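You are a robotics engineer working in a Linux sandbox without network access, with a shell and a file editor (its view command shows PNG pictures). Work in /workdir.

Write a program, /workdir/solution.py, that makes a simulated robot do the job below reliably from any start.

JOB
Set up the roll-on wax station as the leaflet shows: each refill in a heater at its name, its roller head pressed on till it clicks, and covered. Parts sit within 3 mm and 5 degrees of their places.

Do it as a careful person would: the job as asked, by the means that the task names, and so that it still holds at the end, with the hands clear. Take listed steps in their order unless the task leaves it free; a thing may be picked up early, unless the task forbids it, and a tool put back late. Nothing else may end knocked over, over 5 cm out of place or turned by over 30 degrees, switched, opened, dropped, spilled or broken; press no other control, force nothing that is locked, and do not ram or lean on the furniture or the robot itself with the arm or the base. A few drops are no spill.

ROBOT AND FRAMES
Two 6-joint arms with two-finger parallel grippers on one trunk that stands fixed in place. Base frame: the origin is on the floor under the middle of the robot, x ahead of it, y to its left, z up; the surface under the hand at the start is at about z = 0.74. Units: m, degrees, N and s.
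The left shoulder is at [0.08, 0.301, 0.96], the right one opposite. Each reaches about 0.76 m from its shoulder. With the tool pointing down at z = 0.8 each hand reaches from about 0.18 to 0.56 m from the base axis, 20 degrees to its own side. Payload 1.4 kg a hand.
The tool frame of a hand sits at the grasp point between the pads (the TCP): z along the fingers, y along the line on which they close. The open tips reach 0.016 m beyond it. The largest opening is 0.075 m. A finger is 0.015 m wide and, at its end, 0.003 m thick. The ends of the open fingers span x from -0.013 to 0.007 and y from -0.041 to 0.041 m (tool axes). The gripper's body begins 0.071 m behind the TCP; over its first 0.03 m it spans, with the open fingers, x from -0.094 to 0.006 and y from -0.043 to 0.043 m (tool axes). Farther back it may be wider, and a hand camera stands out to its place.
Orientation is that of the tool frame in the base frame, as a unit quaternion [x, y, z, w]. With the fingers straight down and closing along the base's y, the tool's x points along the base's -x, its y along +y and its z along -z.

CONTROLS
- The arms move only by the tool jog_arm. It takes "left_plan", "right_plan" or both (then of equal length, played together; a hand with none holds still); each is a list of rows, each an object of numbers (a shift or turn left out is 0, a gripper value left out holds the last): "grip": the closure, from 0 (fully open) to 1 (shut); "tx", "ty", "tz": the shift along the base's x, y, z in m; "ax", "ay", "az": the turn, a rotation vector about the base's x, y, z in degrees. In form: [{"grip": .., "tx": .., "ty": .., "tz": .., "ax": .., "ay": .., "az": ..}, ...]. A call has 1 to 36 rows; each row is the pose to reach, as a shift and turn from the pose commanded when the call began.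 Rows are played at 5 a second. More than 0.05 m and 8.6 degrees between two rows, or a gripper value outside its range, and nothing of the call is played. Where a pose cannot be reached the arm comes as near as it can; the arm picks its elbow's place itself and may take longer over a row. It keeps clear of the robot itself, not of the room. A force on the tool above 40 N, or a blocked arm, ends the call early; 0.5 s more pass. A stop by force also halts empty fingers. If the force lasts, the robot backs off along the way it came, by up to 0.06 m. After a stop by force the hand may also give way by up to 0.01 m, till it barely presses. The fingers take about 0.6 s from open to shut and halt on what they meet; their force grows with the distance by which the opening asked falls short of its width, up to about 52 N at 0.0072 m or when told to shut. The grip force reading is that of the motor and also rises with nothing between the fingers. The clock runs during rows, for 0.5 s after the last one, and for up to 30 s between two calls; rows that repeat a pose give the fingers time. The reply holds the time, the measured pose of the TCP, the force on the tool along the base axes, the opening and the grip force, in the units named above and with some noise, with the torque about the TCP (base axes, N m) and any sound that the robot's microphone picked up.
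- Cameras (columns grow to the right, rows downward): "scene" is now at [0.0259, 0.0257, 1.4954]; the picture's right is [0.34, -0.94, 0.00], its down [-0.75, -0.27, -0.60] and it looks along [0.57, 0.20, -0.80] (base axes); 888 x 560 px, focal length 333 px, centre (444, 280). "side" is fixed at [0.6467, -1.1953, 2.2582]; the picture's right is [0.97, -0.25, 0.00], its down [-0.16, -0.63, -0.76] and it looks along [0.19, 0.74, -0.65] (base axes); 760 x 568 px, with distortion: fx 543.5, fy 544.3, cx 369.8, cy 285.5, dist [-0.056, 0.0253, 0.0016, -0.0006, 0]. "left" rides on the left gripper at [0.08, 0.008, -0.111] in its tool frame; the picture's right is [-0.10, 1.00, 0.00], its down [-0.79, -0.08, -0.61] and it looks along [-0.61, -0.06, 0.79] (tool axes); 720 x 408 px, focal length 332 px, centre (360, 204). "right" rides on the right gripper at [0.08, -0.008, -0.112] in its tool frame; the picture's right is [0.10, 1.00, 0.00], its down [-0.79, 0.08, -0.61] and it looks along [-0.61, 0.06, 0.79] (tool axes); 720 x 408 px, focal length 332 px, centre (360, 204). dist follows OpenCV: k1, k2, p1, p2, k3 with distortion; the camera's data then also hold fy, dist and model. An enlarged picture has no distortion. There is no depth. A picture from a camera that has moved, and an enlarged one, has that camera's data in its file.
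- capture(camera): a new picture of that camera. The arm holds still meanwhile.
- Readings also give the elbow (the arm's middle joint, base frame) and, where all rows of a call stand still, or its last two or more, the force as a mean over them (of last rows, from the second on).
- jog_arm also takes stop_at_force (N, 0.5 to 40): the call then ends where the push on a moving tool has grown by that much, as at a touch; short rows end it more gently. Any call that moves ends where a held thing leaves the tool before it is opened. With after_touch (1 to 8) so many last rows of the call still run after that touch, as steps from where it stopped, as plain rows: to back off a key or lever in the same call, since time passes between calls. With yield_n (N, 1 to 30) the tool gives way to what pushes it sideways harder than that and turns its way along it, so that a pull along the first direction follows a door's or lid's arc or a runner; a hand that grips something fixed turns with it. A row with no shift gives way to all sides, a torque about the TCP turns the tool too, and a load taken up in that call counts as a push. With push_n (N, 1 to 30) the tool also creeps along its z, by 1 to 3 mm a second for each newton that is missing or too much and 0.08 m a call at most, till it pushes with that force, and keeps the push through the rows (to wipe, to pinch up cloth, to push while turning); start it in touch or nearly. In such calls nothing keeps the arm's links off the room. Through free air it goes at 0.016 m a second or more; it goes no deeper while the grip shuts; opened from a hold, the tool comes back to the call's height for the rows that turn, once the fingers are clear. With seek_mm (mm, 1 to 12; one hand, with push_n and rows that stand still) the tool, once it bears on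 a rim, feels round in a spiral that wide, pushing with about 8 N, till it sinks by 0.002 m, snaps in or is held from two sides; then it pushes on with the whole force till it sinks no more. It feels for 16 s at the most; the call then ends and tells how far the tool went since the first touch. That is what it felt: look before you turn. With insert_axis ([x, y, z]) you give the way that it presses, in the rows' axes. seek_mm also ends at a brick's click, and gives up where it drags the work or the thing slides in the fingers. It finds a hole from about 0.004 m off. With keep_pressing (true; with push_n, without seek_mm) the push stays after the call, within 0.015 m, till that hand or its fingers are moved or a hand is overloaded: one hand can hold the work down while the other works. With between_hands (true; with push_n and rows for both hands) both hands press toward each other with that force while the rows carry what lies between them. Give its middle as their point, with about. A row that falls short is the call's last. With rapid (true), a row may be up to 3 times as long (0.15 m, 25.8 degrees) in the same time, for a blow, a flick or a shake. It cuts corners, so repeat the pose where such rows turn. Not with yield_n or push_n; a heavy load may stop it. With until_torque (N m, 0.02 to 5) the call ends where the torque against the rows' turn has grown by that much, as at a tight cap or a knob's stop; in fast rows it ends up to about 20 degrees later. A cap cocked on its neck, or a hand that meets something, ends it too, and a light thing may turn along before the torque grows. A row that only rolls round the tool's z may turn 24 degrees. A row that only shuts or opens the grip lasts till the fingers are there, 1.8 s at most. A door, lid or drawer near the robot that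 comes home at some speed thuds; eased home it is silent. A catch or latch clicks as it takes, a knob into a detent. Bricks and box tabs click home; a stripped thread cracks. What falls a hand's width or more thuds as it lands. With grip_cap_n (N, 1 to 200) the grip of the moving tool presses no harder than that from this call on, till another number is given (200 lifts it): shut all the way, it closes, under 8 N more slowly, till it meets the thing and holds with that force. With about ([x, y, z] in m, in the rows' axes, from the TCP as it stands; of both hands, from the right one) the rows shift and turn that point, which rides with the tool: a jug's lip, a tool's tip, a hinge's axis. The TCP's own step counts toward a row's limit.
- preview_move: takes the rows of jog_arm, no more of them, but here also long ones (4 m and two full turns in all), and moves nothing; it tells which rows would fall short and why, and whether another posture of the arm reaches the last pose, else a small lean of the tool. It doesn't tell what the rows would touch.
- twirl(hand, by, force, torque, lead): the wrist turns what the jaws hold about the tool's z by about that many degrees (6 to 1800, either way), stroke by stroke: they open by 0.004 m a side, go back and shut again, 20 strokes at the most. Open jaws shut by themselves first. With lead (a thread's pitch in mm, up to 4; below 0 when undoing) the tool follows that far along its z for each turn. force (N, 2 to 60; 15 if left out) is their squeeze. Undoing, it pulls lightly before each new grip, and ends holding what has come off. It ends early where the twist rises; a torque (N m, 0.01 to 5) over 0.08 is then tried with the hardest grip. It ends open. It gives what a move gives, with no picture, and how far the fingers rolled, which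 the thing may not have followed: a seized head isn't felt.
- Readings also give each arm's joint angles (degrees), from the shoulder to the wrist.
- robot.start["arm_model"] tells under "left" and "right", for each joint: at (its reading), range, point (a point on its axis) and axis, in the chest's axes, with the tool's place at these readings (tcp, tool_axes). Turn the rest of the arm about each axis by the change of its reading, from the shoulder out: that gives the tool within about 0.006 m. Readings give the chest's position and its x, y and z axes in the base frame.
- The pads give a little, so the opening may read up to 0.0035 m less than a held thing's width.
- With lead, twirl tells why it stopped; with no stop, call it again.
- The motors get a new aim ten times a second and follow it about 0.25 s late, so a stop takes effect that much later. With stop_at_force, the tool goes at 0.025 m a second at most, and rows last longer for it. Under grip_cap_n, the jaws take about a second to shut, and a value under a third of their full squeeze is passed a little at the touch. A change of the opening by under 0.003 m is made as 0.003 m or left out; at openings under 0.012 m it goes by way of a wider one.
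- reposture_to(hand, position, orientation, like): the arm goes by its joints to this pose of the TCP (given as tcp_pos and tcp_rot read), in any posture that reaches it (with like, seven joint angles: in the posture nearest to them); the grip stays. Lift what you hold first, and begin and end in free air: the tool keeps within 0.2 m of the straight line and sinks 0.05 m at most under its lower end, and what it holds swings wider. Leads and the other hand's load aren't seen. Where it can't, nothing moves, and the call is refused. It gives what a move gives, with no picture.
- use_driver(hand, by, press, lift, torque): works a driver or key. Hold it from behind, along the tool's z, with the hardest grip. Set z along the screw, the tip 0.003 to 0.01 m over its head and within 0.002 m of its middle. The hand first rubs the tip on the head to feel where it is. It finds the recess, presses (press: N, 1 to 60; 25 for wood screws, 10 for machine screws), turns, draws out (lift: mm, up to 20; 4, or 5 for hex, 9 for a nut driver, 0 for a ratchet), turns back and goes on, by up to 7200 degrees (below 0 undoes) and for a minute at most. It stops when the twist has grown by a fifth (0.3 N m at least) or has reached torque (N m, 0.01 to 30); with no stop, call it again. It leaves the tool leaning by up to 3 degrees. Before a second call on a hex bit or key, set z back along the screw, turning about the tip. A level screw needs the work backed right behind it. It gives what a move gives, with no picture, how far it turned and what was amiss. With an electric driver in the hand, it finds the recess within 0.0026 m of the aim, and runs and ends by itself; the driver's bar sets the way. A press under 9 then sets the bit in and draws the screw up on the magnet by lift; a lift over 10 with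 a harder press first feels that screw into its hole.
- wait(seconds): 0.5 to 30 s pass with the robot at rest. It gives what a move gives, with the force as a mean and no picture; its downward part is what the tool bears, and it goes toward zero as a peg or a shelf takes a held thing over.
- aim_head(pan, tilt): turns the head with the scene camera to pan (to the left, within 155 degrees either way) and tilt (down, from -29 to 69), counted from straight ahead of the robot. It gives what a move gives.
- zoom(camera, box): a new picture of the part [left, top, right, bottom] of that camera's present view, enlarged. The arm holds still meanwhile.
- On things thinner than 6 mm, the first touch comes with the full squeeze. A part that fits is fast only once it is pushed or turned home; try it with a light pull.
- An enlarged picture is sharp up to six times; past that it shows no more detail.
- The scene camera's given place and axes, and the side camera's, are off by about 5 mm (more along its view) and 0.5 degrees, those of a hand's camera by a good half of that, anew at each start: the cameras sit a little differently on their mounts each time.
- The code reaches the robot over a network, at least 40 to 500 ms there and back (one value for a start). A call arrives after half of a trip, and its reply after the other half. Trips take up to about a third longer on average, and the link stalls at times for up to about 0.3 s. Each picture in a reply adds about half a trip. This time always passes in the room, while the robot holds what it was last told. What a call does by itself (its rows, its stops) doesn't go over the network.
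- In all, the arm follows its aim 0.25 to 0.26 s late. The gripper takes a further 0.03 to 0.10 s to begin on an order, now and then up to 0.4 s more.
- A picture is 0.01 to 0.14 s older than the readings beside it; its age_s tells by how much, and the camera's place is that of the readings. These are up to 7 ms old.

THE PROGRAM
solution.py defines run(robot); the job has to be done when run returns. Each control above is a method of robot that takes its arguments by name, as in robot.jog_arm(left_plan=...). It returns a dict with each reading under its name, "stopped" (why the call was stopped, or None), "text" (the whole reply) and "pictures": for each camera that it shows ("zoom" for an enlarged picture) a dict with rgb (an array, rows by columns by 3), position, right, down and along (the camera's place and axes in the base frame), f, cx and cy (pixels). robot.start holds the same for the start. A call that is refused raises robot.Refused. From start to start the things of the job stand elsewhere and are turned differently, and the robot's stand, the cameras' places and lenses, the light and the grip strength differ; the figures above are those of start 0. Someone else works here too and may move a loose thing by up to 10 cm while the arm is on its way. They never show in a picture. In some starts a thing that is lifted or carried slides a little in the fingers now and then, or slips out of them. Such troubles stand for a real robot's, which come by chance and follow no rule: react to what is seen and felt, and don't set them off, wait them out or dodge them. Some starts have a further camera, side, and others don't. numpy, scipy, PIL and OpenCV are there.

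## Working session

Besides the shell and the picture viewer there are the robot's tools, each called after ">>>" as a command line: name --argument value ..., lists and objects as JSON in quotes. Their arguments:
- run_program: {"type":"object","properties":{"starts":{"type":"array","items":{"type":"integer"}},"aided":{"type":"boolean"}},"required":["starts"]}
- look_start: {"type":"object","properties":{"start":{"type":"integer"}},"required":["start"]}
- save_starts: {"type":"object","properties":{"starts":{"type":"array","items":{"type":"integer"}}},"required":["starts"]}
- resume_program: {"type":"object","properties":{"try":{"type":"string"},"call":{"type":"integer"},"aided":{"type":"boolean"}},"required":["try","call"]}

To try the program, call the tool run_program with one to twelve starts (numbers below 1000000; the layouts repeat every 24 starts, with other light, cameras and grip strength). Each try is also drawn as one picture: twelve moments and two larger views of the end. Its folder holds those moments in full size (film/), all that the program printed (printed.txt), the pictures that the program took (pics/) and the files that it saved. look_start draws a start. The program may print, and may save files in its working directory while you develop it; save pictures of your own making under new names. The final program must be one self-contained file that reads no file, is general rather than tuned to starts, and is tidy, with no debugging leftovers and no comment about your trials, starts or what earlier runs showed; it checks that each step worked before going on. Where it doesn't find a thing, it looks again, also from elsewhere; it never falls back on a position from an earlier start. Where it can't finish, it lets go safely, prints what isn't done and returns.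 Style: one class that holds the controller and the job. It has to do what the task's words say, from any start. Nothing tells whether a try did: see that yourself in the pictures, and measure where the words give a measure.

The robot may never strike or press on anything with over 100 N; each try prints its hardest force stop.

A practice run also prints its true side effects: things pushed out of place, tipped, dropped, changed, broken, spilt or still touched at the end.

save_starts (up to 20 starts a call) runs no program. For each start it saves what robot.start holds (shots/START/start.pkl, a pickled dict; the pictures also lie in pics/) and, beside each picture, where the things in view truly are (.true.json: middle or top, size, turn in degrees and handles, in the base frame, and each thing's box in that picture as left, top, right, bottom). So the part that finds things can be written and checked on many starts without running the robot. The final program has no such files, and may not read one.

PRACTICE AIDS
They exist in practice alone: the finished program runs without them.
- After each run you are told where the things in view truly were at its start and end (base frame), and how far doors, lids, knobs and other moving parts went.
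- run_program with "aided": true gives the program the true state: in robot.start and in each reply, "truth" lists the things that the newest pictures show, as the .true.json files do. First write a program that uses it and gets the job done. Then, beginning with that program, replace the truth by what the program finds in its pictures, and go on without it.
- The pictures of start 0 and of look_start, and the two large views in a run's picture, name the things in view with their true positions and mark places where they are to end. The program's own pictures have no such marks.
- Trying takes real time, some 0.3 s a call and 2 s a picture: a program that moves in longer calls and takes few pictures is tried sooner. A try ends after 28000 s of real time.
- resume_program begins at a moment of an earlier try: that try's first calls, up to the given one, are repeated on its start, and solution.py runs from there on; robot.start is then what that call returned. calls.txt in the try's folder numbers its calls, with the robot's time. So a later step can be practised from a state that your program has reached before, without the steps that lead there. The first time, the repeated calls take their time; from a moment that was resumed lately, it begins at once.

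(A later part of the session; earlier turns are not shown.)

```bash
cd /workdir/src; cat g_plan.py h_job.py i_insert.py
```

```text
    # Planning

    def strain(self, arm, tools, opening, boxes):
        """How awkward each of these tool poses is for want of reach or room; infinite where it cannot be taken."""
        joints, margin = self.solve(arm, tools)
        cost = np.full(len(tools), np.inf)
        lowest = (apply(tools, hand_balls(0)[:, :3])[..., 2] - hand_balls(0)[:, 3]).min(1)
        possible = np.flatnonzero((margin > radians(1.5)) & (lowest > TABLE - 2 * MM))
        for first in range(0, len(possible), 200):
            some = possible[first:first + 200]
            gaps = self.clearance(arm, joints[some], opening, boxes, planned=True)
            gap, reach = gaps[:, 1:].min(1), np.degrees(margin[some])
            value = 0.1 * joints[some, 4] ** 2
            for left, wanted, weight in ((reach, 15, 1), (reach, 5, 4), (gap, 0.02, 1), (gap, 0.006, 4)):
                value += weight * np.maximum(1 - left / wanted, 0) ** 2
            cost[some] = np.where((gap > 0) & (gaps[:, 0] > -2 * MM), value, np.inf)
        return cost

    def rate(self, arm, part, places, lift=0.05, spare=0.014, touching=None):
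        """The cost of each grasp of the part at each of these places, with the fingers opened by the spare."""
        holds, boxes = grasps(part.kind), self.obstacles([part, touching])
        tools = places[:, None] @ holds.tools
        cost = np.full(tools.shape[:2], np.inf)
        usable = (tools[..., 2, 2] < 0.3) & (abs(tools[..., 2, 1]) < 0.4)
        usable[usable] = self.solve(arm, shift(0, 0, lift) @ tools[usable])[1] > radians(2)
        for width in np.unique(holds.widths):
            some = usable & (holds.widths == width)
            cost[some] = self.strain(arm, tools[some], min(width + spare, OPENING), boxes)
        return cost + 0.4 * np.arccos(-tools[..., 2, 2].clip(-1, 1)) ** 2 + 2 * abs(tools[..., 2, 1])

    def free_spots(self, part):
        """Level places amid the boards and the dock where the part can be set down."""
        others = [thing for thing in self.things if thing is not part and thing.parent is None]
        grid = np.stack(np.meshgrid(np.arange(0.3, 0.6, 0.01), np.arange(-0.5, 0.5, 0.01), [TABLE]), -1).reshape(-1, 3)
        ground = np.vstack([apply(thing.local, thing.shape.corners) for thing in others
                            if thing.kind in ("board", "dock")])
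        outline, radius = hull(ground[:, :2]), norm(part.shape.half[:2])
        level = (grid[:, :2] @ outline[:, :2].T + outline[:, 2]).max(1) < -0.01
        for board in self.find("board"):
            beyond = (abs(apply(inv(board.local), grid)) - board.shape.half)[:, :2].max(1)
            level &= (abs(beyond) > radius + 0.006) & ((beyond > 0) | (grid[:, 0] < board.local[0, 3] - 0.005))
            grid[beyond < 0, 2] += 2 * board.shape.half[2]
        boxes = [(thing.local @ frame, half) for thing in others if thing.kind != "board"
                 for frame, half in thing.shape.boxes]
        grid = grid[level]
        room = gaps_to(boxes, grid[:, None] + 0.01 * UP).min(1)
        merit = np.where(room > radius + 0.02, np.minimum(room, 0.11) - 0.1 * abs(grid[:, 1]), -1)
        spots = []
        while len(spots) < 7 and merit.max(initial=-1) > -1:
            spots.append(grid[merit.argmax()])
            merit[norm(grid - spots[-1], axis=1) < 0.08] = -1
        return spots

    def stagings(self, part):
        """Poses in which the part can be let go on the table, and the index of the pose in which each ends."""
        shape, leans = part.shape, [np.eye(4)]
        if shape.half[2] < shape.half[0]:
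            leans += [turn(axis, radians(lean)) for axis in range(1 + bool(part.parent)) for lean in (-28, -14, 14, 28)]
        ways = [(turn(2, yaw) @ lean, -count) for yaw in radians(np.arange(0, 180, 30))
                for count, lean in enumerate(leans)]
        ways += [(turn(2, yaw) @ turn(0, radians(108 if "head" in part.kind else 90)), 0)
                 for yaw in radians(np.arange(0, 360, 45))]
        places = [pose(place=spot) @ shift(0, 0, -apply(way, shape.corners - shape.middle)[:, 2].min()) @ way
                  @ pose(place=-shape.middle) for spot in self.free_spots(part) for way, _ in ways]
        return np.reshape(places, (-1, 4, 4)), np.arange(len(places)) + np.resize([end for _, end in ways], len(places))

    def first_grasps(self, part):
        """For both arms, the cost of each grasp of the part where it is now."""
        if part.parent is None:
            sunk = -gaps_to(self.floors(), apply(part.local, part.shape.corners)[None]).min()
            place = shift(0, 0, max(sunk, 0)) @ part.local
            return np.array([self.rate(arm, part, place[None])[0] for arm in self.arms]) + part.penalty
        apart = grasp_distances(part.kind, inv(part.local))
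        return np.array([np.where((apart == apart.min()) & (arm is part.parent), 0, np.inf) for arm in self.arms])

    def last_grasps(self, part, seat):
        """For both arms, the cost of each grasp with which the part is led in by the best corner and let go."""
        how, home = seat.how, self.where(seat.parent) @ seat.local
        ways = home @ np.array([entry(seat.parent.kind, corner).poses[::7] for corner in CORNERS])
        costs = []
        for arm in self.arms:
            leading = self.rate(arm, part, ways.reshape(-1, 4, 4), 0, 0, seat.parent).reshape(*ways.shape[:2], -1)
            ending = self.rate(arm, part, home[None] @ shift(0, 0, how.drop * MM), (how.depth - how.drop + 25) * MM)[0]
            costs.append((leading.max(1).min(0) + ending) / 2)
        holds = grasps(part.kind)
        tilt = np.arccos(-holds.tools[:, 2, 2].clip(-1, 1))
        costs += 1.2 * tilt ** 2 + 10 * np.maximum(tilt - 1.35, 0) + 2.5 * np.maximum(holds.tools[:, 2, 0], 0) ** 3
        return costs + 0.2 * (holds.widths > holds.widths.min())

    def plan(self, parts, seat):
        """The best next step that brings one of the parts to the seat: straight there, or by way of the table."""
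        holds, goal = grasps(seat.kind), self.where(seat.parent) @ seat.local
        finish = self.last_grasps(parts[0], seat) + seat.penalty
        starts = [self.first_grasps(part) for part in parts]
        steps = [self.cheapest(part, start, finish[:, None], goal[None], True) for part, start in zip(parts, starts)]
        detour = 1.5 + 0.7 * seat.detours
        for part, start in zip(parts, starts):
            if min(step.cost for step in steps) < 1.5 + detour + 2 * (len(steps) > len(parts)):
                break
            places, ends = self.stagings(part)
            if len(places):
                tables = np.array([self.rate(arm, part, places) for arm in self.arms])
                onward = finish
                for _ in range(3):
                    rest = (tables + np.minimum(onward, onward[:, holds.twins])[:, None]).min((0, 2))[ends]
                    rest = rest.clip(None, 40 if part.parent else np.inf)
                    putting = tables + rest[:, None] + detour
                    onward = np.minimum(finish, putting.min(1))
                steps.append(self.cheapest(part, start, putting, places, False))
        step = min(steps, key=lambda each: each.cost)
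        if not np.isfinite(step.cost):
            raise Setback(f"no grasp brings the {seat.kind} to its place")
        return step

    def cheapest(self, part, starts, ends, places, final):
        holds = grasps(part.kind)
        total = starts[:, None] + np.array([ends, ends[..., holds.twins]])
        twin, hand, place, grasp = np.unravel_index(total.argmin(), total.shape)
        return Record(part=part, arm=self.arms[hand], cost=total.min(), grasp=holds.tools[grasp],
                      width=holds.widths[grasp], flip=turn(2, np.pi * twin), place=places[place], final=final)

    # Handling

    def go_above(self, arm, tools, **options):
        """Travels to the first of these poses that can be reached with room to spare."""
        self.park(self.other(arm))
        if arm.adrift:
            self.park(arm)
            with suppress(Setback):
                self.anchor(arm)
        joints, margin = self.solve(arm, np.array(tools))
        gaps = self.clearance(arm, joints, options.get("opening") or arm.opening, self.obstacles()).min(1)
        usable = np.flatnonzero((margin > radians(1)) & (gaps > 0))
        for choice in sorted(usable, key=lambda each: gaps[each] < 0.008):
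            path = self.route(arm, joints[choice])
            if path is not None:
                return self.follow(arm, path, **options)
        raise Setback(f"the {arm.name} arm finds no free way")

    def watch(self, arm, *things):
        """Looks from where the hand is, and makes sure that none of these things has gone."""
        self.track(self.photograph(arm))
        for thing in things:
            if thing.lost:
                raise Setback(f"the {thing.kind} is not where it was")

    def oversee(self, arm, part):
        """Looks at a part near this arm's hand from the other one, which is parked in view of the dock."""
        if part is arm.load:
            self.loosen(part, self.wobble(part, arm, (0.4, 0.1, 0.4), (0.2, 1.5, 0.2)))
        return self.track(self.photograph(self.other(arm), part))

    def pick(self, step):
        arm, part = step.arm, step.part
        tool, opening = self.where(part) @ step.grasp, min(step.width + 0.018, OPENING)
        back = unit(UP - tool[:3, 2])
        self.go_above(arm, [pose(place=way * far) @ tool for far in (0.07, 0.05, 0.09) for way in (back, UP)],
                      opening=OPENING, grip_cap_n=200)
        self.loosen(part, self.wobble(part, None, (1.5, 1.5, 0.5), (1, 1, 2)))
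        self.watch(arm, part)
        self.glide(arm, [shift(0, 0, 0.022) @ self.where(part) @ step.grasp], opening=opening)
        self.watch(arm, part)
        tool = self.where(part) @ step.grasp
        self.settle(arm, shift(0, 0, 0.022) @ tool, (2, 2, 8))
        self.glide(arm, [tool], step=0.007)
        self.watch(arm, part)
        self.settle(arm, self.where(part) @ step.grasp, (2.5, 2.5, 1.5))
        self.grip(arm, 0, look_up(GRIPS, part.kind)[1])
        astray = untwist(inv(self.where(arm)) @ self.where(part) @ step.grasp)
        self.note("grasp", astray[:3] / MM, np.degrees(astray[3:]), arm.opening / MM)  #D
        if abs(arm.opening + 0.0015 - step.width) > 0.005:
            part.lost = True
            raise Setback(f"the fingers did not close on the {part.kind}")
        self.put(part, arm, twist(astray * [1, 0, 1, 0, 1, 0]) @ inv(step.grasp))
        self.loosen(part, self.wobble(part, arm, (1.5, 0.6, 1.5), (1, 1.2, 1)))
        arm.load, arm.held_width = part, arm.opening
        self.lift_clear(arm)
        self.watch(arm)

    def let_go(self, arm):
        """Takes the push off the hand, opens the fingers and draws them up clear of what they held."""
        clear = 0.05
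        if arm.load:
            part = self.unload(arm)
            fingers = apply(self.where(arm), hand_balls(0)[:20, :3])
            clear = apply(part.local, part.shape.corners)[:, 2].max() - fingers[:, 2].min() + 0.03
        eased = arm.joints + np.clip(arm.command - arm.joints, -1.5 * FRICTION, 1.5 * FRICTION)
        self.play(arm, [eased] * 2, opening=arm.opening + 0.016)
        self.lift(arm, clear)

    def set_down(self, step):
        arm, part = step.arm, step.part
        place = step.place @ step.flip
        self.go_above(arm, [shift(0, 0, far) @ place @ inv(part.local) for far in (0.05, 0.035)])
        self.watch(arm)
        tool = shift(0, 0, -MM) @ place @ inv(part.local)
        self.glide(arm, [shift(0, 0, 0.012) @ tool])
        self.glide(arm, [tool], step=0.005)
        self.settle(arm, tool, (9, 9, 3), tries=1)
        self.let_go(arm)
        self.forget(part)
        self.search([part.kind], place[:3, 3])

    def bear(self, arm, tools, forces, point):
        """Leads the tool through these poses; the soft joints turn their head start into the forces at its point."""
        joints = self.solve(arm, tools)[0]
        links = frames(joints)
        give = 1 / STIFFNESS + arm.error[6:12]
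        path = joints + give * torques(links, links[-1][..., :3, :] @ np.r_[point, 1], forces)
        return self.follow(arm, path[1:], path[0])

    def insert(self, step, seat):
        """Leads the held part to its seat, trying corner after corner, and lets it go there."""
        arm, part, how = step.arm, step.part, seat.how

        def tools(poses):
            return self.where(seat.parent) @ seat.local @ poses @ step.flip @ inv(part.local)

        def upright(height):
            return tools(shift(0, 0, np.array(height) * MM))

        self.go_above(arm, upright(how.depth + np.array([35, 25, 18])))
        self.watch(arm, seat.parent)
        self.oversee(arm, part)
        self.foot("hover", part, seat, step)  #D
        ways, tried = [entry(seat.parent.kind, corner) for corner in CORNERS], np.zeros(len(CORNERS))
        for _ in range(3):
            boxes = self.obstacles([seat.parent])
            costs = np.array([self.strain(arm, tools(way.poses), arm.opening, boxes).max() for way in ways]) + tried
            if np.isinf(costs.min()):
                raise Setback(f"there is no room to lead the {part.kind} in")
            way = ways[costs.argmin()]
            tried[costs.argmin()] += 1.5
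            self.glide(arm, [tools(shift(0, 0, 2 * MM) @ way.poses[0])])
            self.watch(arm, seat.parent)
            self.oversee(arm, part)
            self.settle(arm, tools(way.poses[0]), (1.2, 1.2, 5), part.local[:3, 3])
            self.foot(f"ready {costs} {way.poses[0][:2, 2] * 57}", part, seat, step)  #D
            self.bear(arm, tools(way.poses), way.forces @ self.where(seat.parent)[:3, :3].T, part.local[:3, 3])
            if how.push:
                forces = np.interp(np.arange(12), [0, 5, 8, 11], [2, how.push, how.push, 2])
                self.bear(arm, upright([0] * 12), np.outer(-forces, UP), part.local[:3, 3])
            self.foot("blind", part, seat, step)  #D
            if seat.parent.parent:
                self.covariance += self.tipping(seat.parent)
            self.watch(arm)
            self.oversee(arm, part)
            self.foot("straight", part, seat, step)  #D
            if self.astray(part, seat)[2] < how.entered:
                break
            self.lift(arm, (how.depth + 16 - self.astray(part, seat)[2]) * MM)
            self.straighten()
            self.oversee(arm, part)
        else:
            raise Setback(f"the {part.kind} does not go in")
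        if not how.push:
            self.glide(arm, [upright(how.drop - 2)], step=0.008)
            self.foot("down", part, seat, step)  #D
        self.let_go(arm)

    def astray(self, part, seat):
        """How far the part's middle is from where it belongs, in mm along the seat's axes."""
        place = inv(self.where(seat.parent) @ seat.local) @ self.where(part)
        return (apply(place, part.shape.middle[None])[0] - part.shape.middle) / MM

    def best_pressings(self, head):
        """For both arms, the cost of each way to press on the head, its force and the direction of that."""
        tools = self.where(head) @ pressings()
        directions = unit(np.outer(np.clip(0.2 * pressings()[:, 0, 2], -0.1, 0.1), self.where(head)[:3, 0])
                          - self.where(head)[:3, 2])
        forces = np.array([strength(self.solve(arm, tools)[0], FINGERTIP, directions) for arm in self.arms])
        costs = [self.strain(arm, tools, 0.005, self.obstacles([head]))
                 + self.strain(arm, shift(0, 0, 0.015) @ tools, 0.005, []) for arm in self.arms]
        costs += 0.5 * np.maximum(FIRM_PUSH - forces, 0) + 2 * np.arccos(-tools[:, 2, 2].clip(-1, 1)) ** 2
        return costs, np.minimum(forces, FIRM_PUSH), directions

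    def press(self, head, seat):
        """Presses a head that sits on the neck with the fingertips, ever harder till it clicks."""
        costs, forces, directions = self.best_pressings(head)
        costs += seat.pressed
        hand, way = np.unravel_index(costs.argmin(), costs.shape)
        if np.isinf(costs.min()):
            raise Setback(f"no hand gets at the {head.kind}")
        arm, pressing = self.arms[hand], pressings()[way]
        self.note("pressing", arm.name, costs.min(), forces[hand, way], np.degrees(np.arccos(-pressing[2, 2])), np.degrees(np.arcsin(pressing[2, 1])))  #D
        seat.pressed = seat.pressed + np.outer([each is arm for each in self.arms],
                                               np.exp(-(offset(pressings(), pressing) ** 2).sum(1) / 0.03))

        def tool(height):
            return shift(0, 0, height * MM) @ self.where(head) @ pressing

        def push(first, last):
            each = np.linspace(first, last, 4)[[0, 1, 2, 3, 3, 3]]
            self.bear(arm, np.array([tool(-1)] * 6), np.outer(each, directions[way]), FINGERTIP)
            self.note("   push %.0f" % last, (inv(self.where(head) @ pressing) @ self.where(arm))[:3, 3] / MM, np.degrees(arm.command - arm.joints), self.truth_of(head))  #D

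        self.go_above(arm, [tool(far) for far in (35, 25, 15)], opening=0.005, grip_cap_n=200)
        self.watch(arm, head)
        self.glide(arm, [tool(8)])
        self.watch(arm, head)
        self.settle(arm, tool(6), (1.2, 1.2, 4), FINGERTIP)
        self.note("   ready", (inv(self.where(head) @ pressing) @ self.where(arm))[:3, 3] / MM)  #D
        self.glide(arm, [tool(-1)], step=0.003)
        force = 0
        while force < forces[hand, way] and (force < 12 or not self.clicked):
            last, force = force, min(force + 4, forces[hand, way])
            push(last, force)
        push(force, 0)
        self.lift(arm, 0.04)
```

```bash
cd /workdir/src; cat j_run.py; cat ../dev/tail.py ../dev/ld.py ../dev/ed.py ../dev/p1.py
```

```text
    # The job

    def open_seat(self):
        """The next place to fill: layer by layer, and the far bay first."""
        dock = self.find("dock")[0]
        bay = min(range(3), key=lambda each: (len(self.stacks[each]), -dock.local[0, 0] * BAYS[each]))
        stack = self.stacks[bay]
        if len(stack) == len(STACKS[bay]):
            return None
        kind = STACKS[bay][len(stack)]
        parent, spot = (stack[-1], (0, 0)) if stack else (dock, (BAYS[bay] * MM, 6 * MM))
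        how = look_up(FITS, parent.kind)
        seat = self.seats.setdefault((bay, kind), Record(bay=bay, kind=kind, how=how, local=shift(*spot, how.seat * MM),
                                                         penalty=0, pressed=0, detours=0, setbacks=0))
        seat.parent = parent
        return seat

    def inspect(self, thing, arm=None, wanted=lambda: True):
        """Looks closely at a thing, from up to three sides till it is as wanted. Tells whether it was seen."""
        middle, earlier, seen = apply(self.where(thing), thing.shape.middle[None])[0], [], False
        arm = arm or self.arms[int(middle[1] < 0)]
        self.park(self.other(arm))
        for slant in (45, 30, 45):
            if any(self.aim(arm, middle, reach + norm(thing.shape.half), earlier, slant) for reach in (0.24, 0.32)):
                self.track(self.photograph(arm))
                seen |= thing in self.track(self.photograph(arm, thing)).seen
                if seen and wanted():
                    break
        thing.lost = not seen
        return seen

    def sits(self, part, seat, arm, height):
        """Looks whether a part that no hand touches is over its seat, and less than that height above it."""
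        def as_wanted():
            astray = self.astray(part, seat)
            self.note("   sits?", astray, np.degrees(part.local[:2, 2]), self.truth_of(part))  #D
            return norm(astray[:2]) < 5 and -4 < astray[2] < height and norm(part.local[:2, 2]) < radians(8)

        self.loosen(part, self.wobble(part, part, (1, 1, 3), 2))
        return (part in self.oversee(arm, part).seen and as_wanted()
                or self.inspect(part, arm, as_wanted) and as_wanted())

    def confirm(self, part, seat, arm, flip=np.eye(4)):
        """Makes sure that a part that has left the hand is home, and presses a head; else it counts as loose again."""
        part.home = seat.local @ flip
        self.straighten()
        self.put(part, seat.parent, part.home @ shift(0, 0, 0.003 * ("head" in part.kind)))
        done = self.sits(part, seat, arm, seat.how.placed)
        if done and "head" in part.kind:
            for _ in range(3):
                try:
                    self.press(part, seat)
                except Setback:
                    self.note("PRESS TROUBLE", sys.exc_info()[1], loud=True)  #D
                    self.recover()
                done = self.clicked or self.sits(part, seat, arm, 0.7)
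                if done or part.lost:
                    break
        if not done:
            self.detach(part)
            raise Setback(f"the {part.kind} does not sit in its place")
        part.lost = False
        self.stacks[seat.bay].append(part)

    def refresh(self):
        """Finds again what was not where it had been."""
        dock = self.find("dock")[0]
        self.straighten()
        if any(thing.lost for thing in sum(self.stacks, [dock])) and not self.inspect(dock):
            self.follow_dock(dock)
        for stack in self.stacks:
            while stack and stack[-1].lost and not self.inspect(stack[-1]):
                self.detach(stack.pop())
            for part in stack:
                part.lost = False
        for thing in list(self.things):
            if thing.lost and thing.parent is None and thing in self.things:
                self.forget(thing)
                self.search([thing.kind] * (thing.kind not in FITTINGS), thing.local[:3, 3])

    def advance(self, seat):
        """Takes one part one step toward the seat."""
        self.clicked = False
        if not self.at_hand(seat.kind):
            if seat.setbacks % 2 == 0:
                self.things.append(self.new_thing(seat.kind))
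                return self.confirm(self.things[-1], seat, self.arms[0])
            self.search([seat.kind])
            if not self.at_hand(seat.kind):
                raise Setback(f"no {seat.kind} is to be found")
        step = self.plan(self.at_hand(seat.kind), seat)
        alike = np.outer([arm is step.arm for arm in self.arms], np.exp(-grasp_distances(seat.kind, step.grasp) ** 2))
        try:
            if not step.arm.load:
                self.pick(step)
        except Setback:
            step.part.penalty = step.part.penalty + alike
            raise
        if not step.final:
            seat.detours += 1
            return self.set_down(step)
        seat.penalty = seat.penalty + alike + alike[:, grasps(seat.kind).twins]
        try:
            self.insert(step, seat)
        except Setback as trouble:
            self.note("TROUBLE", trouble, loud=True)  #D
            if self.clicked and step.arm.load:
                self.let_go(step.arm)
            if step.arm.load or norm(self.astray(step.part, seat)[:2]) > 15:
                raise trouble
            self.recover()
        self.confirm(step.part, seat, step.arm, step.flip)

    def at_hand(self, kind):
        """The part that a hand holds, or else the loose parts of this kind."""
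        return [arm.load for arm in self.arms if arm.load] or [part for part in self.find(kind) if not part.parent]

    def recover(self):
        """Brings the hands clear after a setback."""
        self.searching = False
        for arm in self.arms:
            with suppress(Setback):
                if arm.load:
                    self.lift_clear(arm)
                elif abs(arm.joints - arm.rest).max() > radians(6):
                    self.let_go(arm)

    def put_away(self, arm):
        """Sets down what the hand holds, wherever there is room."""
        part = arm.load
        if part:
            places = self.stagings(part)[0]
            costs = np.array([self.rate(each, part, places) for each in self.arms])
            step = len(places) and self.cheapest(part, self.first_grasps(part), costs, places, False)
            if not step or np.isinf(step.cost):
                raise Setback(f"there is no room to set the {part.kind} down")
            self.set_down(step)

    def assemble(self):
        """Fills seat after seat, and looks the stacks over at the end."""
        checked = False
        for _ in range(MOST_STEPS):
            seat = None
            try:
                self.refresh()
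                seat = self.open_seat()
                if not any(arm.load and not (seat and arm.load.kind == seat.kind) for arm in self.arms):
                    if seat:
                        checked = False
                        self.advance(seat)
                    elif checked:
                        return
                    else:
                        checked = all([self.inspect(stack[-1]) for stack in self.stacks])
                else:
                    self.put_away(self.arms[self.arms[0].load is None])
            except Setback as trouble:
                self.note("SETBACK", trouble, loud=True)  #D
                self.recover()
                if seat:
                    seat.setbacks += 1
                    if seat.setbacks > MOST_SETBACKS:
                        raise
        raise Setback("too many steps went wrong")

    def run(self):
        try:
            self.survey()
            self.assemble()
        except Setback as trouble:
            print(f"Stopped, since {trouble}.")
        for arm in self.arms:
            for action in (self.put_away, self.park):
                with suppress(Setback):
                    action(arm)
        for stack, kinds in zip(self.stacks, STACKS):
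            if len(stack) < len(kinds):
                print(f"Not done at the {kinds[1].split()[0]} bay: {', '.join(kinds[len(stack):])}.")


def run(robot):
    WaxStation(robot).run()


# ---- development harness
import pickle, time, traceback, os, sys
np.set_printoptions(precision=1, suppress=True, linewidth=220)
def _kind(n):
    for k in ('dock','sleeve','cover','board','leaflet'):
        if k in n and 'gift' not in n: return k
    for k in ('wide','medium','narrow'):
        if k in n: return k+' head'
    if 'refill' in n: return n.split()[0]+' refill'
class Dev(WaxStation):
    calls=0;clock=0;last=None;log=None
    def note(self,*a,loud=False):
        line='[%d %.0fs] '%(self.calls,self.clock)+' '.join('%.1f'%x if isinstance(x,float) else str(x) for x in a)
        if loud or not Dev.log: print(line,flush=True)
        if Dev.log: Dev.log.write(line+'\n');Dev.log.flush()
    def call(self,control,**k):
        r=super().call(control,**k);self.calls+=1;self.clock=r.get('clock',0)
        if r['stopped']: self.note('STOP',r['stopped'][:110],loud=True)
        snd=[l for l in r['text'].split('\n') if any(w in l for w in('sound','click','thud','short','heard'))]
        if snd: self.note('TEXT',snd,{k:v for k,v in r.items() if 'heard' in k})
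        return r
    def played(self,arm,path,r):
        n=arm.name
        if Dev.log: pickle.dump(dict(n=self.calls,arm=n,path=path,q=arm.joints,load=arm.load and arm.load.kind,F=r[n+'_ft_force'],T=r[n+'_torque'],mean=r.get(n+'_mean force'),stopped=r['stopped'],who=[f.name for f in traceback.extract_stack(limit=6)][:-2],t=r['clock']),open('plays.pkl','ab'))
    def photograph(self,arm,thing=None):
        self.flush();p=super().photograph(arm,thing);self.calls+=1;p.n=self.calls;p.data=self.robot.picture;p.tried=[];p.fits=[];self.last=p
        if Dev.log: self.save('pic',dict(data=p.data,arm=arm.name,neutral=p.neutral,truth=self.robot.truth_now))
        return p
    def fit(self,picture,thing,slack=0,leeway=None):
        f=super().fit(picture,thing,slack,leeway)
        if f and leeway is None: picture.tried.append((thing,f))
        return f
    def accept(self,picture,thing,fit):
        super().accept(picture,thing,fit);picture.fits.append((thing,fit))
    def flush(self):
        p=self.last;self.last=None
        if p is None or not Dev.log: return
        os.makedirs('ov',exist_ok=True);cv2.imwrite('ov/%04d.jpg'%p.n,self.overlay(p)[...,::-1])
        Dev.log.write('      pic %d %s: '%(p.n,p.arm.name)+'; '.join('%s%s %.2f/%.2f/%.1f'%('+' if any(f is g for _,g in p.fits) else '',t.kind[:4],f.support,f.shown,f.surprise) for t,f in p.tried+[x for x in p.fits if not any(x[1] is y[1] for y in p.tried)] if f.shown>.25)+'\n')
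        pickle.dump(dict(n=p.n,arm=p.arm.name,q=p.state[0],cmd=p.state[1],load=p.state[2],mount=p.arm.mount,truth=p.state[3],fits=[(t.kind,f.view,f.doubt,f.support,f.shown,held) for (t,f),held in zip(p.fits,[t.kind==p.state[2] for t,f in p.fits])]),open('fits.pkl','ab'))
    def overlay(self,p):
        im=p.data['rgb'].copy();ok=[t for t,f in p.fits]
        for t,f in p.fits+list({id(t):(t,f) for t,f in p.tried if not any(t is u for u in ok)}.values()):
            good=any(t is u for u in ok)
            for q,e in zip(f.pixels,f.each): cv2.circle(im,(int(q[0]*16),int(q[1]*16)),9,((0,255,0) if good else (255,255,0)) if e>.5 else (255,0,0),-1,cv2.LINE_AA,4)
            if not good: cv2.putText(im,'%s %.2f %.2f %.1f'%(t.kind[:6],f.support,f.shown,f.surprise),tuple(f.pixels.mean(0).astype(int).tolist()),0,.4,(255,255,0))
        return im
    def truth_of(self,part):
        c=apply(self.where(part),part.shape.middle[None])[0];T=[t for t in self.robot.truth_now if _kind(t['name'])==part.kind]
        if not T: return ''
        t=min(T,key=lambda t:norm(c-t['centre']));return 'T%s y%.0f t%.0f'%(t['centre'],t['yaw'],t['tilt'])
    def foot(self,tag,part,seat,step):
        f=untwist(inv(self.where(seat.parent)@seat.local)@self.where(part)@step.flip);arm=step.arm
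        self.note('  ',tag,f[:3]/MM,np.degrees(f[3:]),'lag',np.degrees(arm.command-arm.joints),self.truth_of(part))
    def survey(self):
        super().survey();self.note('survey: missing',[k for k in KINDS if self.missing(k)],'cpu',time.process_time())
    def save(self,folder='st',extra=None):
        if not Dev.log: return
        if extra: p=self.last;p.state=(p.arm.joints.copy(),p.arm.command.copy(),p.arm.load and p.arm.load.kind,extra['truth'])
        else: self.flush()
        os.makedirs(folder,exist_ok=True);d={k:v for k,v in self.__dict__.items() if k not in('robot','last','run','survey')};d['extra']=extra
        sh={id(v):k for k,v in SHAPES.items()}
        class P(pickle.Pickler):
            def persistent_id(s,o): return sh.get(id(o))
        P(open(folder+'/%04d.pkl'%self.calls,'wb')).dump(d)
    def restore(self,path):
        class U(pickle.Unpickler):
            def persistent_load(s,k): return SHAPES[k]
        self.__dict__.update(U(open(path,'rb')).load())
    def plan(self,parts,seat):
        self.save();s=super().plan(parts,seat)
        self.note('plan',s.part.kind,np.round(self.where(s.part)[:3,3]*100),'up %.1f'%self.where(s.part)[2,2],s.arm.name,'FINAL' if s.final else 'stage %s'%np.round(s.place[:3,3]*100),'cost %.1f w%.0f'%(s.cost,s.width*1000),
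            'tilt pick %.0f put %.0f'%tuple(np.degrees(np.arccos(-np.clip((P@s.grasp)[2,2],-1,1)))*-np.sign((P@s.grasp)[2,0]) for P in(self.where(s.part),s.place@s.flip)));return s
class Tap:
    def __init__(s,r): s.r=r;s.start=r.start;s.Refused=r.Refused;s.truth_now=[]
    def __getattr__(s,k):
        f=getattr(s.r,k)
        def g(**a):
            r=f(**a);s.truth_now=r.get('truth') or s.truth_now
            if r.get('pictures'): s.picture=list(r['pictures'].values())[-1]
            return r
        return g
def run(robot):
    tap=Tap(robot);Dev.log=open('log.txt','w')
    if robot.start.get('clock',1)>0:
        how=open('/workdir/dev/resume.txt').read().split();d=Dev.__new__(Dev);d.robot=tap;d.restore(how[0]);d.survey=lambda:None;exec(open('/workdir/dev/patch_old.py').read(),globals());patch(d)
        if len(how)>1: d.run=lambda:exec(open(how[1]).read(),dict(globals(),d=d))
    else: d=Dev(tap)
    try: d.run()
    except Exception: d.note(traceback.format_exc(limit=-3)[-400:],loud=True)
    d.flush();d.note('end',[len(s) for s in d.stacks],'cpu',time.process_time(),loud=True)
import sys,pickle,time,glob,json;sys.path.insert(0,'/workdir/dev')
exec(open('/workdir/solution.py').read())
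from show import mont
def load(run,n=None):
    d=Dev.__new__(Dev);f=sorted(glob.glob(f'/workdir/runs/{run}/st/*.pkl'))[-1] if n is None else f'/workdir/runs/{run}/st/{n:04d}.pkl'
    d.restore(f);d.save=lambda:None;return d

def loadpic(run,n):
    d=Dev.__new__(Dev);d.restore(f'/workdir/runs/{run}/pic/{n:04d}.pkl');e=d.extra;d.save=lambda *a,**k:None
    p=make_picture(e['data']);p.arm=[a for a in d.arms if a.name==e['arm']][0];p.neutral=e['neutral'];p.seen=[];p.tried=[];p.fits=[];p.data=e['data'];p.n=n
    return d,p
def plays(run):
    f=open(f'/workdir/runs/{run}/plays.pkl','rb');o=[]
    while True:
        try:o.append(pickle.load(f))
        except EOFError:return o
kind_of=_kind
def fitlog(run):
    F=[];f=open(f'/workdir/runs/{run}/fits.pkl','rb')
    while True:
        try:F.append(pickle.load(f))
        except EOFError:return F
import os;os.chdir('/workdir/src')
def sub(f,a,b,n=1):
    s=open(f).read();assert s.count(a)>=1,(f,a);open(f,'w').write(s.replace(a,b) if n==0 else s.replace(a,b,n))
def cut(f,a,b,new):
    s=open(f).read();i=s.index(a);j=s.index(b,i) if b else len(s);open(f,'w').write(s[:i]+new+s[j:])
import sys;sys.path.insert(0,'/workdir/dev')
from ld import *
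exec(open('/workdir/dev/patch_old.py').read())
for a in sys.argv[1:]:
    run,n=a.split(':');d=patch(load(run,int(n)));seat=d.open_seat();part=d.at_hand(seat.kind)[0];print('==',a,seat.kind,untwist(d.where(part)).round(2).tolist(),'leaflet',[d.where(t)[:3,3].round(2).tolist() for t in d.find('leaflet')])
    holds=grasps(seat.kind);nz=len(look_up(GRIPS,seat.kind)[0]);tilt=np.tile(np.arange(-180,180,5),4*nz);q=np.repeat(np.arange(4*nz),72)
    def show(c):
        for a in range(2):
            for k in range(4*nz):
                ok=np.isfinite(c[a])&(q==k)
                if ok.any(): print('  arm',a,'q',k,' '.join('%d:%.1f'%x for x in list(zip(tilt[ok],c[a][ok]))[::1+ok.sum()//10]))
    print('first');show(d.first_grasps(part))
    goal=d.where(seat.parent)@seat.local
    t=time.time();f=d.last_grasps(part,seat)
    print('finish',goal[:3,3].round(3).tolist(),'%.1fs'%(time.time()-t));show(f)
    t=time.time()
    try: d.plan(d.at_hand(seat.kind),seat)
    except Setback as e: print('SETBACK',e)
    print('plan %.1fs'%(time.time()-t))
```

```bash
cd /workdir; export OMP_NUM_THREADS=1; grep -v "      pic" runs/028_start1/log.txt | grep -v "adopt?" | tail -60 | cut -c1-220; ls runs/028_start1/st; cat dev/patch_old.py
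```

```text
[426 825s]    push 12 [-1.  -2.6  0.9] [ 0.1  4.7  4.5  4.  -3.4  1.1] T[0.543, -0.063, 0.895] y180 t7
[427 827s] TEXT ['heard: snap'] {'heard': 'snap'}
[427 827s]    push 16 [ 1.1 -2.9  2.5] [ 0.1  6.   5.4  5.3 -4.4  1.4] T[0.543, -0.063, 0.893] y180 t4
[428 830s]    push 0 [-1.4  1.1  1.4] [ 0.5 -1.6  0.6 -1.  -0.7  0. ] T[0.543, -0.062, 0.894] y180 t3
[429 831s] plan wide head [ 44. -46.  76.] up -0.3 right stage [ 40. -21.  76.] cost 3.9 w49 tilt pick 2 put 2
[442 855s] grasp [-3.2  3.2 -1. ] [-0.6 -1.  -0.4] 49.0
[453 873s] plan wide head [ 40. -21.  76.] up -0.3 right FINAL cost 3.4 w49 tilt pick -38 put 70
[464 893s] grasp [ 0.6 -1.6  4.8] [-0.   0.2 -0.5] 48.6
[469 903s]    hover [-1.   2.3 35.6] [ 3.3 -0.3 -0.4] lag [ 0.1  0.2  1.5 -3.   1.6 -1. ] T[0.458, -0.061, 0.928] y179 t2
[473 910s]    ready [inf 0.4 0.5 inf] [ -5.  -10.8] [-2.4 -3.7 17.5] [11.9 -5.4 -0.5] lag [-0.4  0.2  1.  -1.3  1.3 -0.3] T[0.46, -0.052, 0.909] y179 t11
[475 919s]    blind [ 0.7 -2.2  3.9] [-0.2 -0.3  0.8] lag [-0.  -0.5  1.3 -2.  -1.6 -1.3] T[0.457, -0.058, 0.896] y-180 t2
[477 919s]    straight [0.  0.3 3.6] [-0.6  0.1  1. ] lag [-0.1 -0.4  1.1 -1.7 -1.2 -1.1] T[0.457, -0.058, 0.896] y-180 t2
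[480 924s]    sits? [-0.  -0.   3.9] [-0.1  0.1] T[0.457, -0.059, 0.896] y-180 t2
[480 924s] pressing right 0.1 28.0 11.2 5.0
[485 936s]    ready [-1.1  0.9 -5.4]
[487 940s]    push 4 [-0.1 -0.1 -1.5] [ 0.3  2.   2.  -1.3 -1.5  0.5] T[0.458, -0.059, 0.896] y-180 t2
[488 941s]    push 8 [ 0.4 -0.9 -0.4] [ 0.3  3.1  2.9 -1.6 -2.2  0.5] T[0.457, -0.059, 0.896] y-180 t4
[489 943s] TEXT ['heard: snap'] {'heard': 'snap'}
[489 943s]    push 12 [ 0.2 -1.2  2.2] [ 0.3  4.3  3.2 -1.1 -2.9  0.6] T[0.457, -0.059, 0.893] y-180 t3
[490 945s]    push 0 [-0.8  0.9 -0.2] [ 0.4 -1.4  0.5 -0.8 -0.4 -0.1] T[0.457, -0.059, 0.893] y-180 t3
[491 947s] plan cover [41. 24. 75.] up 1.0 right FINAL cost 2.0 w25 tilt pick 45 put 45
[505 968s] grasp [-7.6  0.1 -3.3] [ 0.2 -0.9 -0.5] 24.7
[510 976s]    hover [ 2.3 -0.6 43.9] [-0.8 -1.5  0.2] lag [ 0.1 -0.8  3.  -2.5 -1.1  0.3] T[0.626, -0.063, 0.946] y-1 t2
[510 976s] TROUBLE there is no room to lead the cover in
[510 976s] SETBACK there is no room to lead the cover in
[512 981s] plan cover [62. -6. 98.] up 1.0 right FINAL cost 2.5 w25 tilt pick 46 put 45
[515 983s]    hover [-0.   1.8 54. ] [-1.3 -0.6  0.3] lag [ 0.6 -1.   2.1 -1.9 -1.3  0.7] T[0.628, -0.065, 0.955] y-1 t1
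[515 983s] TROUBLE there is no room to lead the cover in
[515 983s] SETBACK there is no room to lead the cover in
[517 988s] plan cover [62. -6. 99.] up 1.0 right FINAL cost 3.5 w25 tilt pick 47 put 45
[520 996s]    hover [ 0.2  2.5 42.1] [-0.9 -0.9  0.2] lag [ 0.6 -0.4  2.9 -2.5 -1.3  0.8] T[0.629, -0.066, 0.944] y-1 t2
[524 1002s]    ready [4.3 inf 4.3 inf] [5.  9.9] [ 2.6  4.5 25.3] [-10.7   4.8  -0.5] lag [ 0.4 -1.6  1.  -1.2 -1.   0.7] T[0.624, -0.07, 0.926] y-2 t11
[527 1017s]    blind [0.7 1.1 8.7] [-0.6 -0.4 -0.2] lag [ 0.4  0.1  1.7 -1.1 -0.5  0.5] T[0.628, -0.065, 0.909] y-2 t1
[529 1017s]    straight [-1.3  0.9  7.2] [-0.2 -2.5 -0.2] lag [ 0.4 -0.1  2.1 -1.4 -0.5  0.6] T[0.628, -0.065, 0.909] y-2 t1
[531 1020s] TROUBLE there is no room to lead the cover in
[531 1020s] SETBACK there is no room to lead the cover in
[533 1025s] plan cover [62. -7. 96.] up 1.0 right FINAL cost 4.5 w25 tilt pick 43 put 45
[536 1032s]    hover [-1.7  2.4 38.3] [-1.  -1.9  0.6] lag [ 0.7 -3.1  3.7 -2.9 -1.5  0.8] T[0.629, -0.065, 0.94] y-1 t2
[536 1032s] TROUBLE there is no room to lead the cover in
[536 1032s] SETBACK there is no room to lead the cover in
[538 1037s] plan cover [62. -6. 99.] up 1.0 right FINAL cost 5.5 w25 tilt pick 47 put 45
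[541 1044s]    hover [-0.4  3.5 38.5] [-0.8 -1.4  0.6] lag [ 0.7 -2.3  2.  -2.1 -1.4  0.7] T[0.627, -0.066, 0.94] y-1 t2
[541 1044s] TROUBLE there is no room to lead the cover in
[541 1044s] SETBACK there is no room to lead the cover in
[543 1049s] plan cover [62. -6. 98.] up 1.0 right FINAL cost 6.5 w25 tilt pick 45 put 45
[546 1057s]    hover [-0.7  2.4 44.1] [-0.9 -0.8  0.4] lag [ 0.6 -2.4  3.2 -2.7 -1.2  0.7] T[0.628, -0.065, 0.946] y-1 t2
[549 1060s]    ready [4.2 inf 4.2 inf] [5.  9.9] [ 3.7  4.2 22.6] [-10.1   2.9  -0.6] lag [-0.  -1.8  1.6 -2.  -0.2 -0.1] T[0.622, -0.068, 0.924] y-2 t10
[552 1077s]    blind [-1.7  1.3  6.5] [-0.9  0.1 -0.3] lag [ 0.5  0.2  0.8  0.3 -0.5  0.4] T[0.629, -0.064, 0.907] y-1 t0
[554 1077s]    straight [-2.4  1.   5.8] [-0.4 -1.3 -0.2] lag [ 0.5  0.1  1.   0.2 -0.5  0.5] T[0.629, -0.065, 0.907] y-1 t0
[556 1080s] TROUBLE there is no room to lead the cover in
[556 1080s] SETBACK there is no room to lead the cover in
[558 1084s] plan cover [62. -6. 96.] up 1.0 right FINAL cost 7.5 w25 tilt pick 44 put 45
[561 1091s]    hover [-1.8  1.7 43. ] [-0.7 -1.3  0.4] lag [ 0.6 -2.7  3.4 -2.6 -1.1  0.8] T[0.629, -0.064, 0.944] y-1 t1
[561 1091s] TROUBLE there is no room to lead the cover in
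[561 1091s] SETBACK there is no room to lead the cover in
[563 1096s] plan cover [62. -6. 99.] up 1.0 right FINAL cost 8.5 w25 tilt pick 46 put 45
[566 1104s]    hover [ 0.3  4.2 34.7] [-0.7 -2.4  0.7] lag [ 0.8 -2.4  1.6 -1.9 -1.6  0.8] T[0.627, -0.067, 0.936] y-1 t2
[566 1104s] TROUBLE there is no room to lead the cover in
[566 1104s] SETBACK there is no room to lead the cover in
[578 1136s] end [3, 3, 3] cpu 186.0
0037.pkl
0066.pkl
0095.pkl
0110.pkl
0133.pkl
0160.pkl
0181.pkl
0212.pkl
0243.pkl
0275.pkl
0294.pkl
0336.pkl
0357.pkl
0385.pkl
0429.pkl
0453.pkl
0491.pkl
0512.pkl
0517.pkl
0533.pkl
0538.pkl
0543.pkl
0558.pkl
0563.pkl
def patch(d):
    if not hasattr(d,'clicked'): d.clicked=False
    for s in d.seats.values():
        if not hasattr(s,'pressed'): s.pressed=0
        if np.ndim(s.penalty) and s.penalty.shape[-1] not in (1,len(grasps(s.kind).tools)): s.penalty=0
    for t in d.things:
        if np.ndim(t.penalty) and t.kind not in FITTINGS and t.penalty.shape[-1] not in (1,len(grasps(t.kind).tools)): t.penalty=np.zeros((2,1))
    for a in d.arms:
        side=a.side
        a.rest=inverse(shift(0.24, 0.14 * side, 0.08) @ turn(2, radians(-27 * side)) @ turn(1, radians(-45)) @ DOWN)[0]
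    return d
_patch0=patch
def patch(d):
    _patch0(d)
    if not hasattr(d,'cover_axis'): d.cover_axis=UP
    for a in d.arms:
        if not hasattr(a,'adrift'): a.adrift=False;a.angles=None
    return d
_patch1=patch
def patch(d):
    _patch1(d)
    d.seats={}
    for bay,st in enumerate(d.stacks):
        for t in st:
            if not hasattr(t,'home'): t.home=shift(*((BAYS[bay]*MM,6*MM) if t.kind=='sleeve' else (0,0)),look_up(FITS,t.parent.kind).seat*MM)@turn(2,np.pi*(t.local[0,0]<0))
    return d
```

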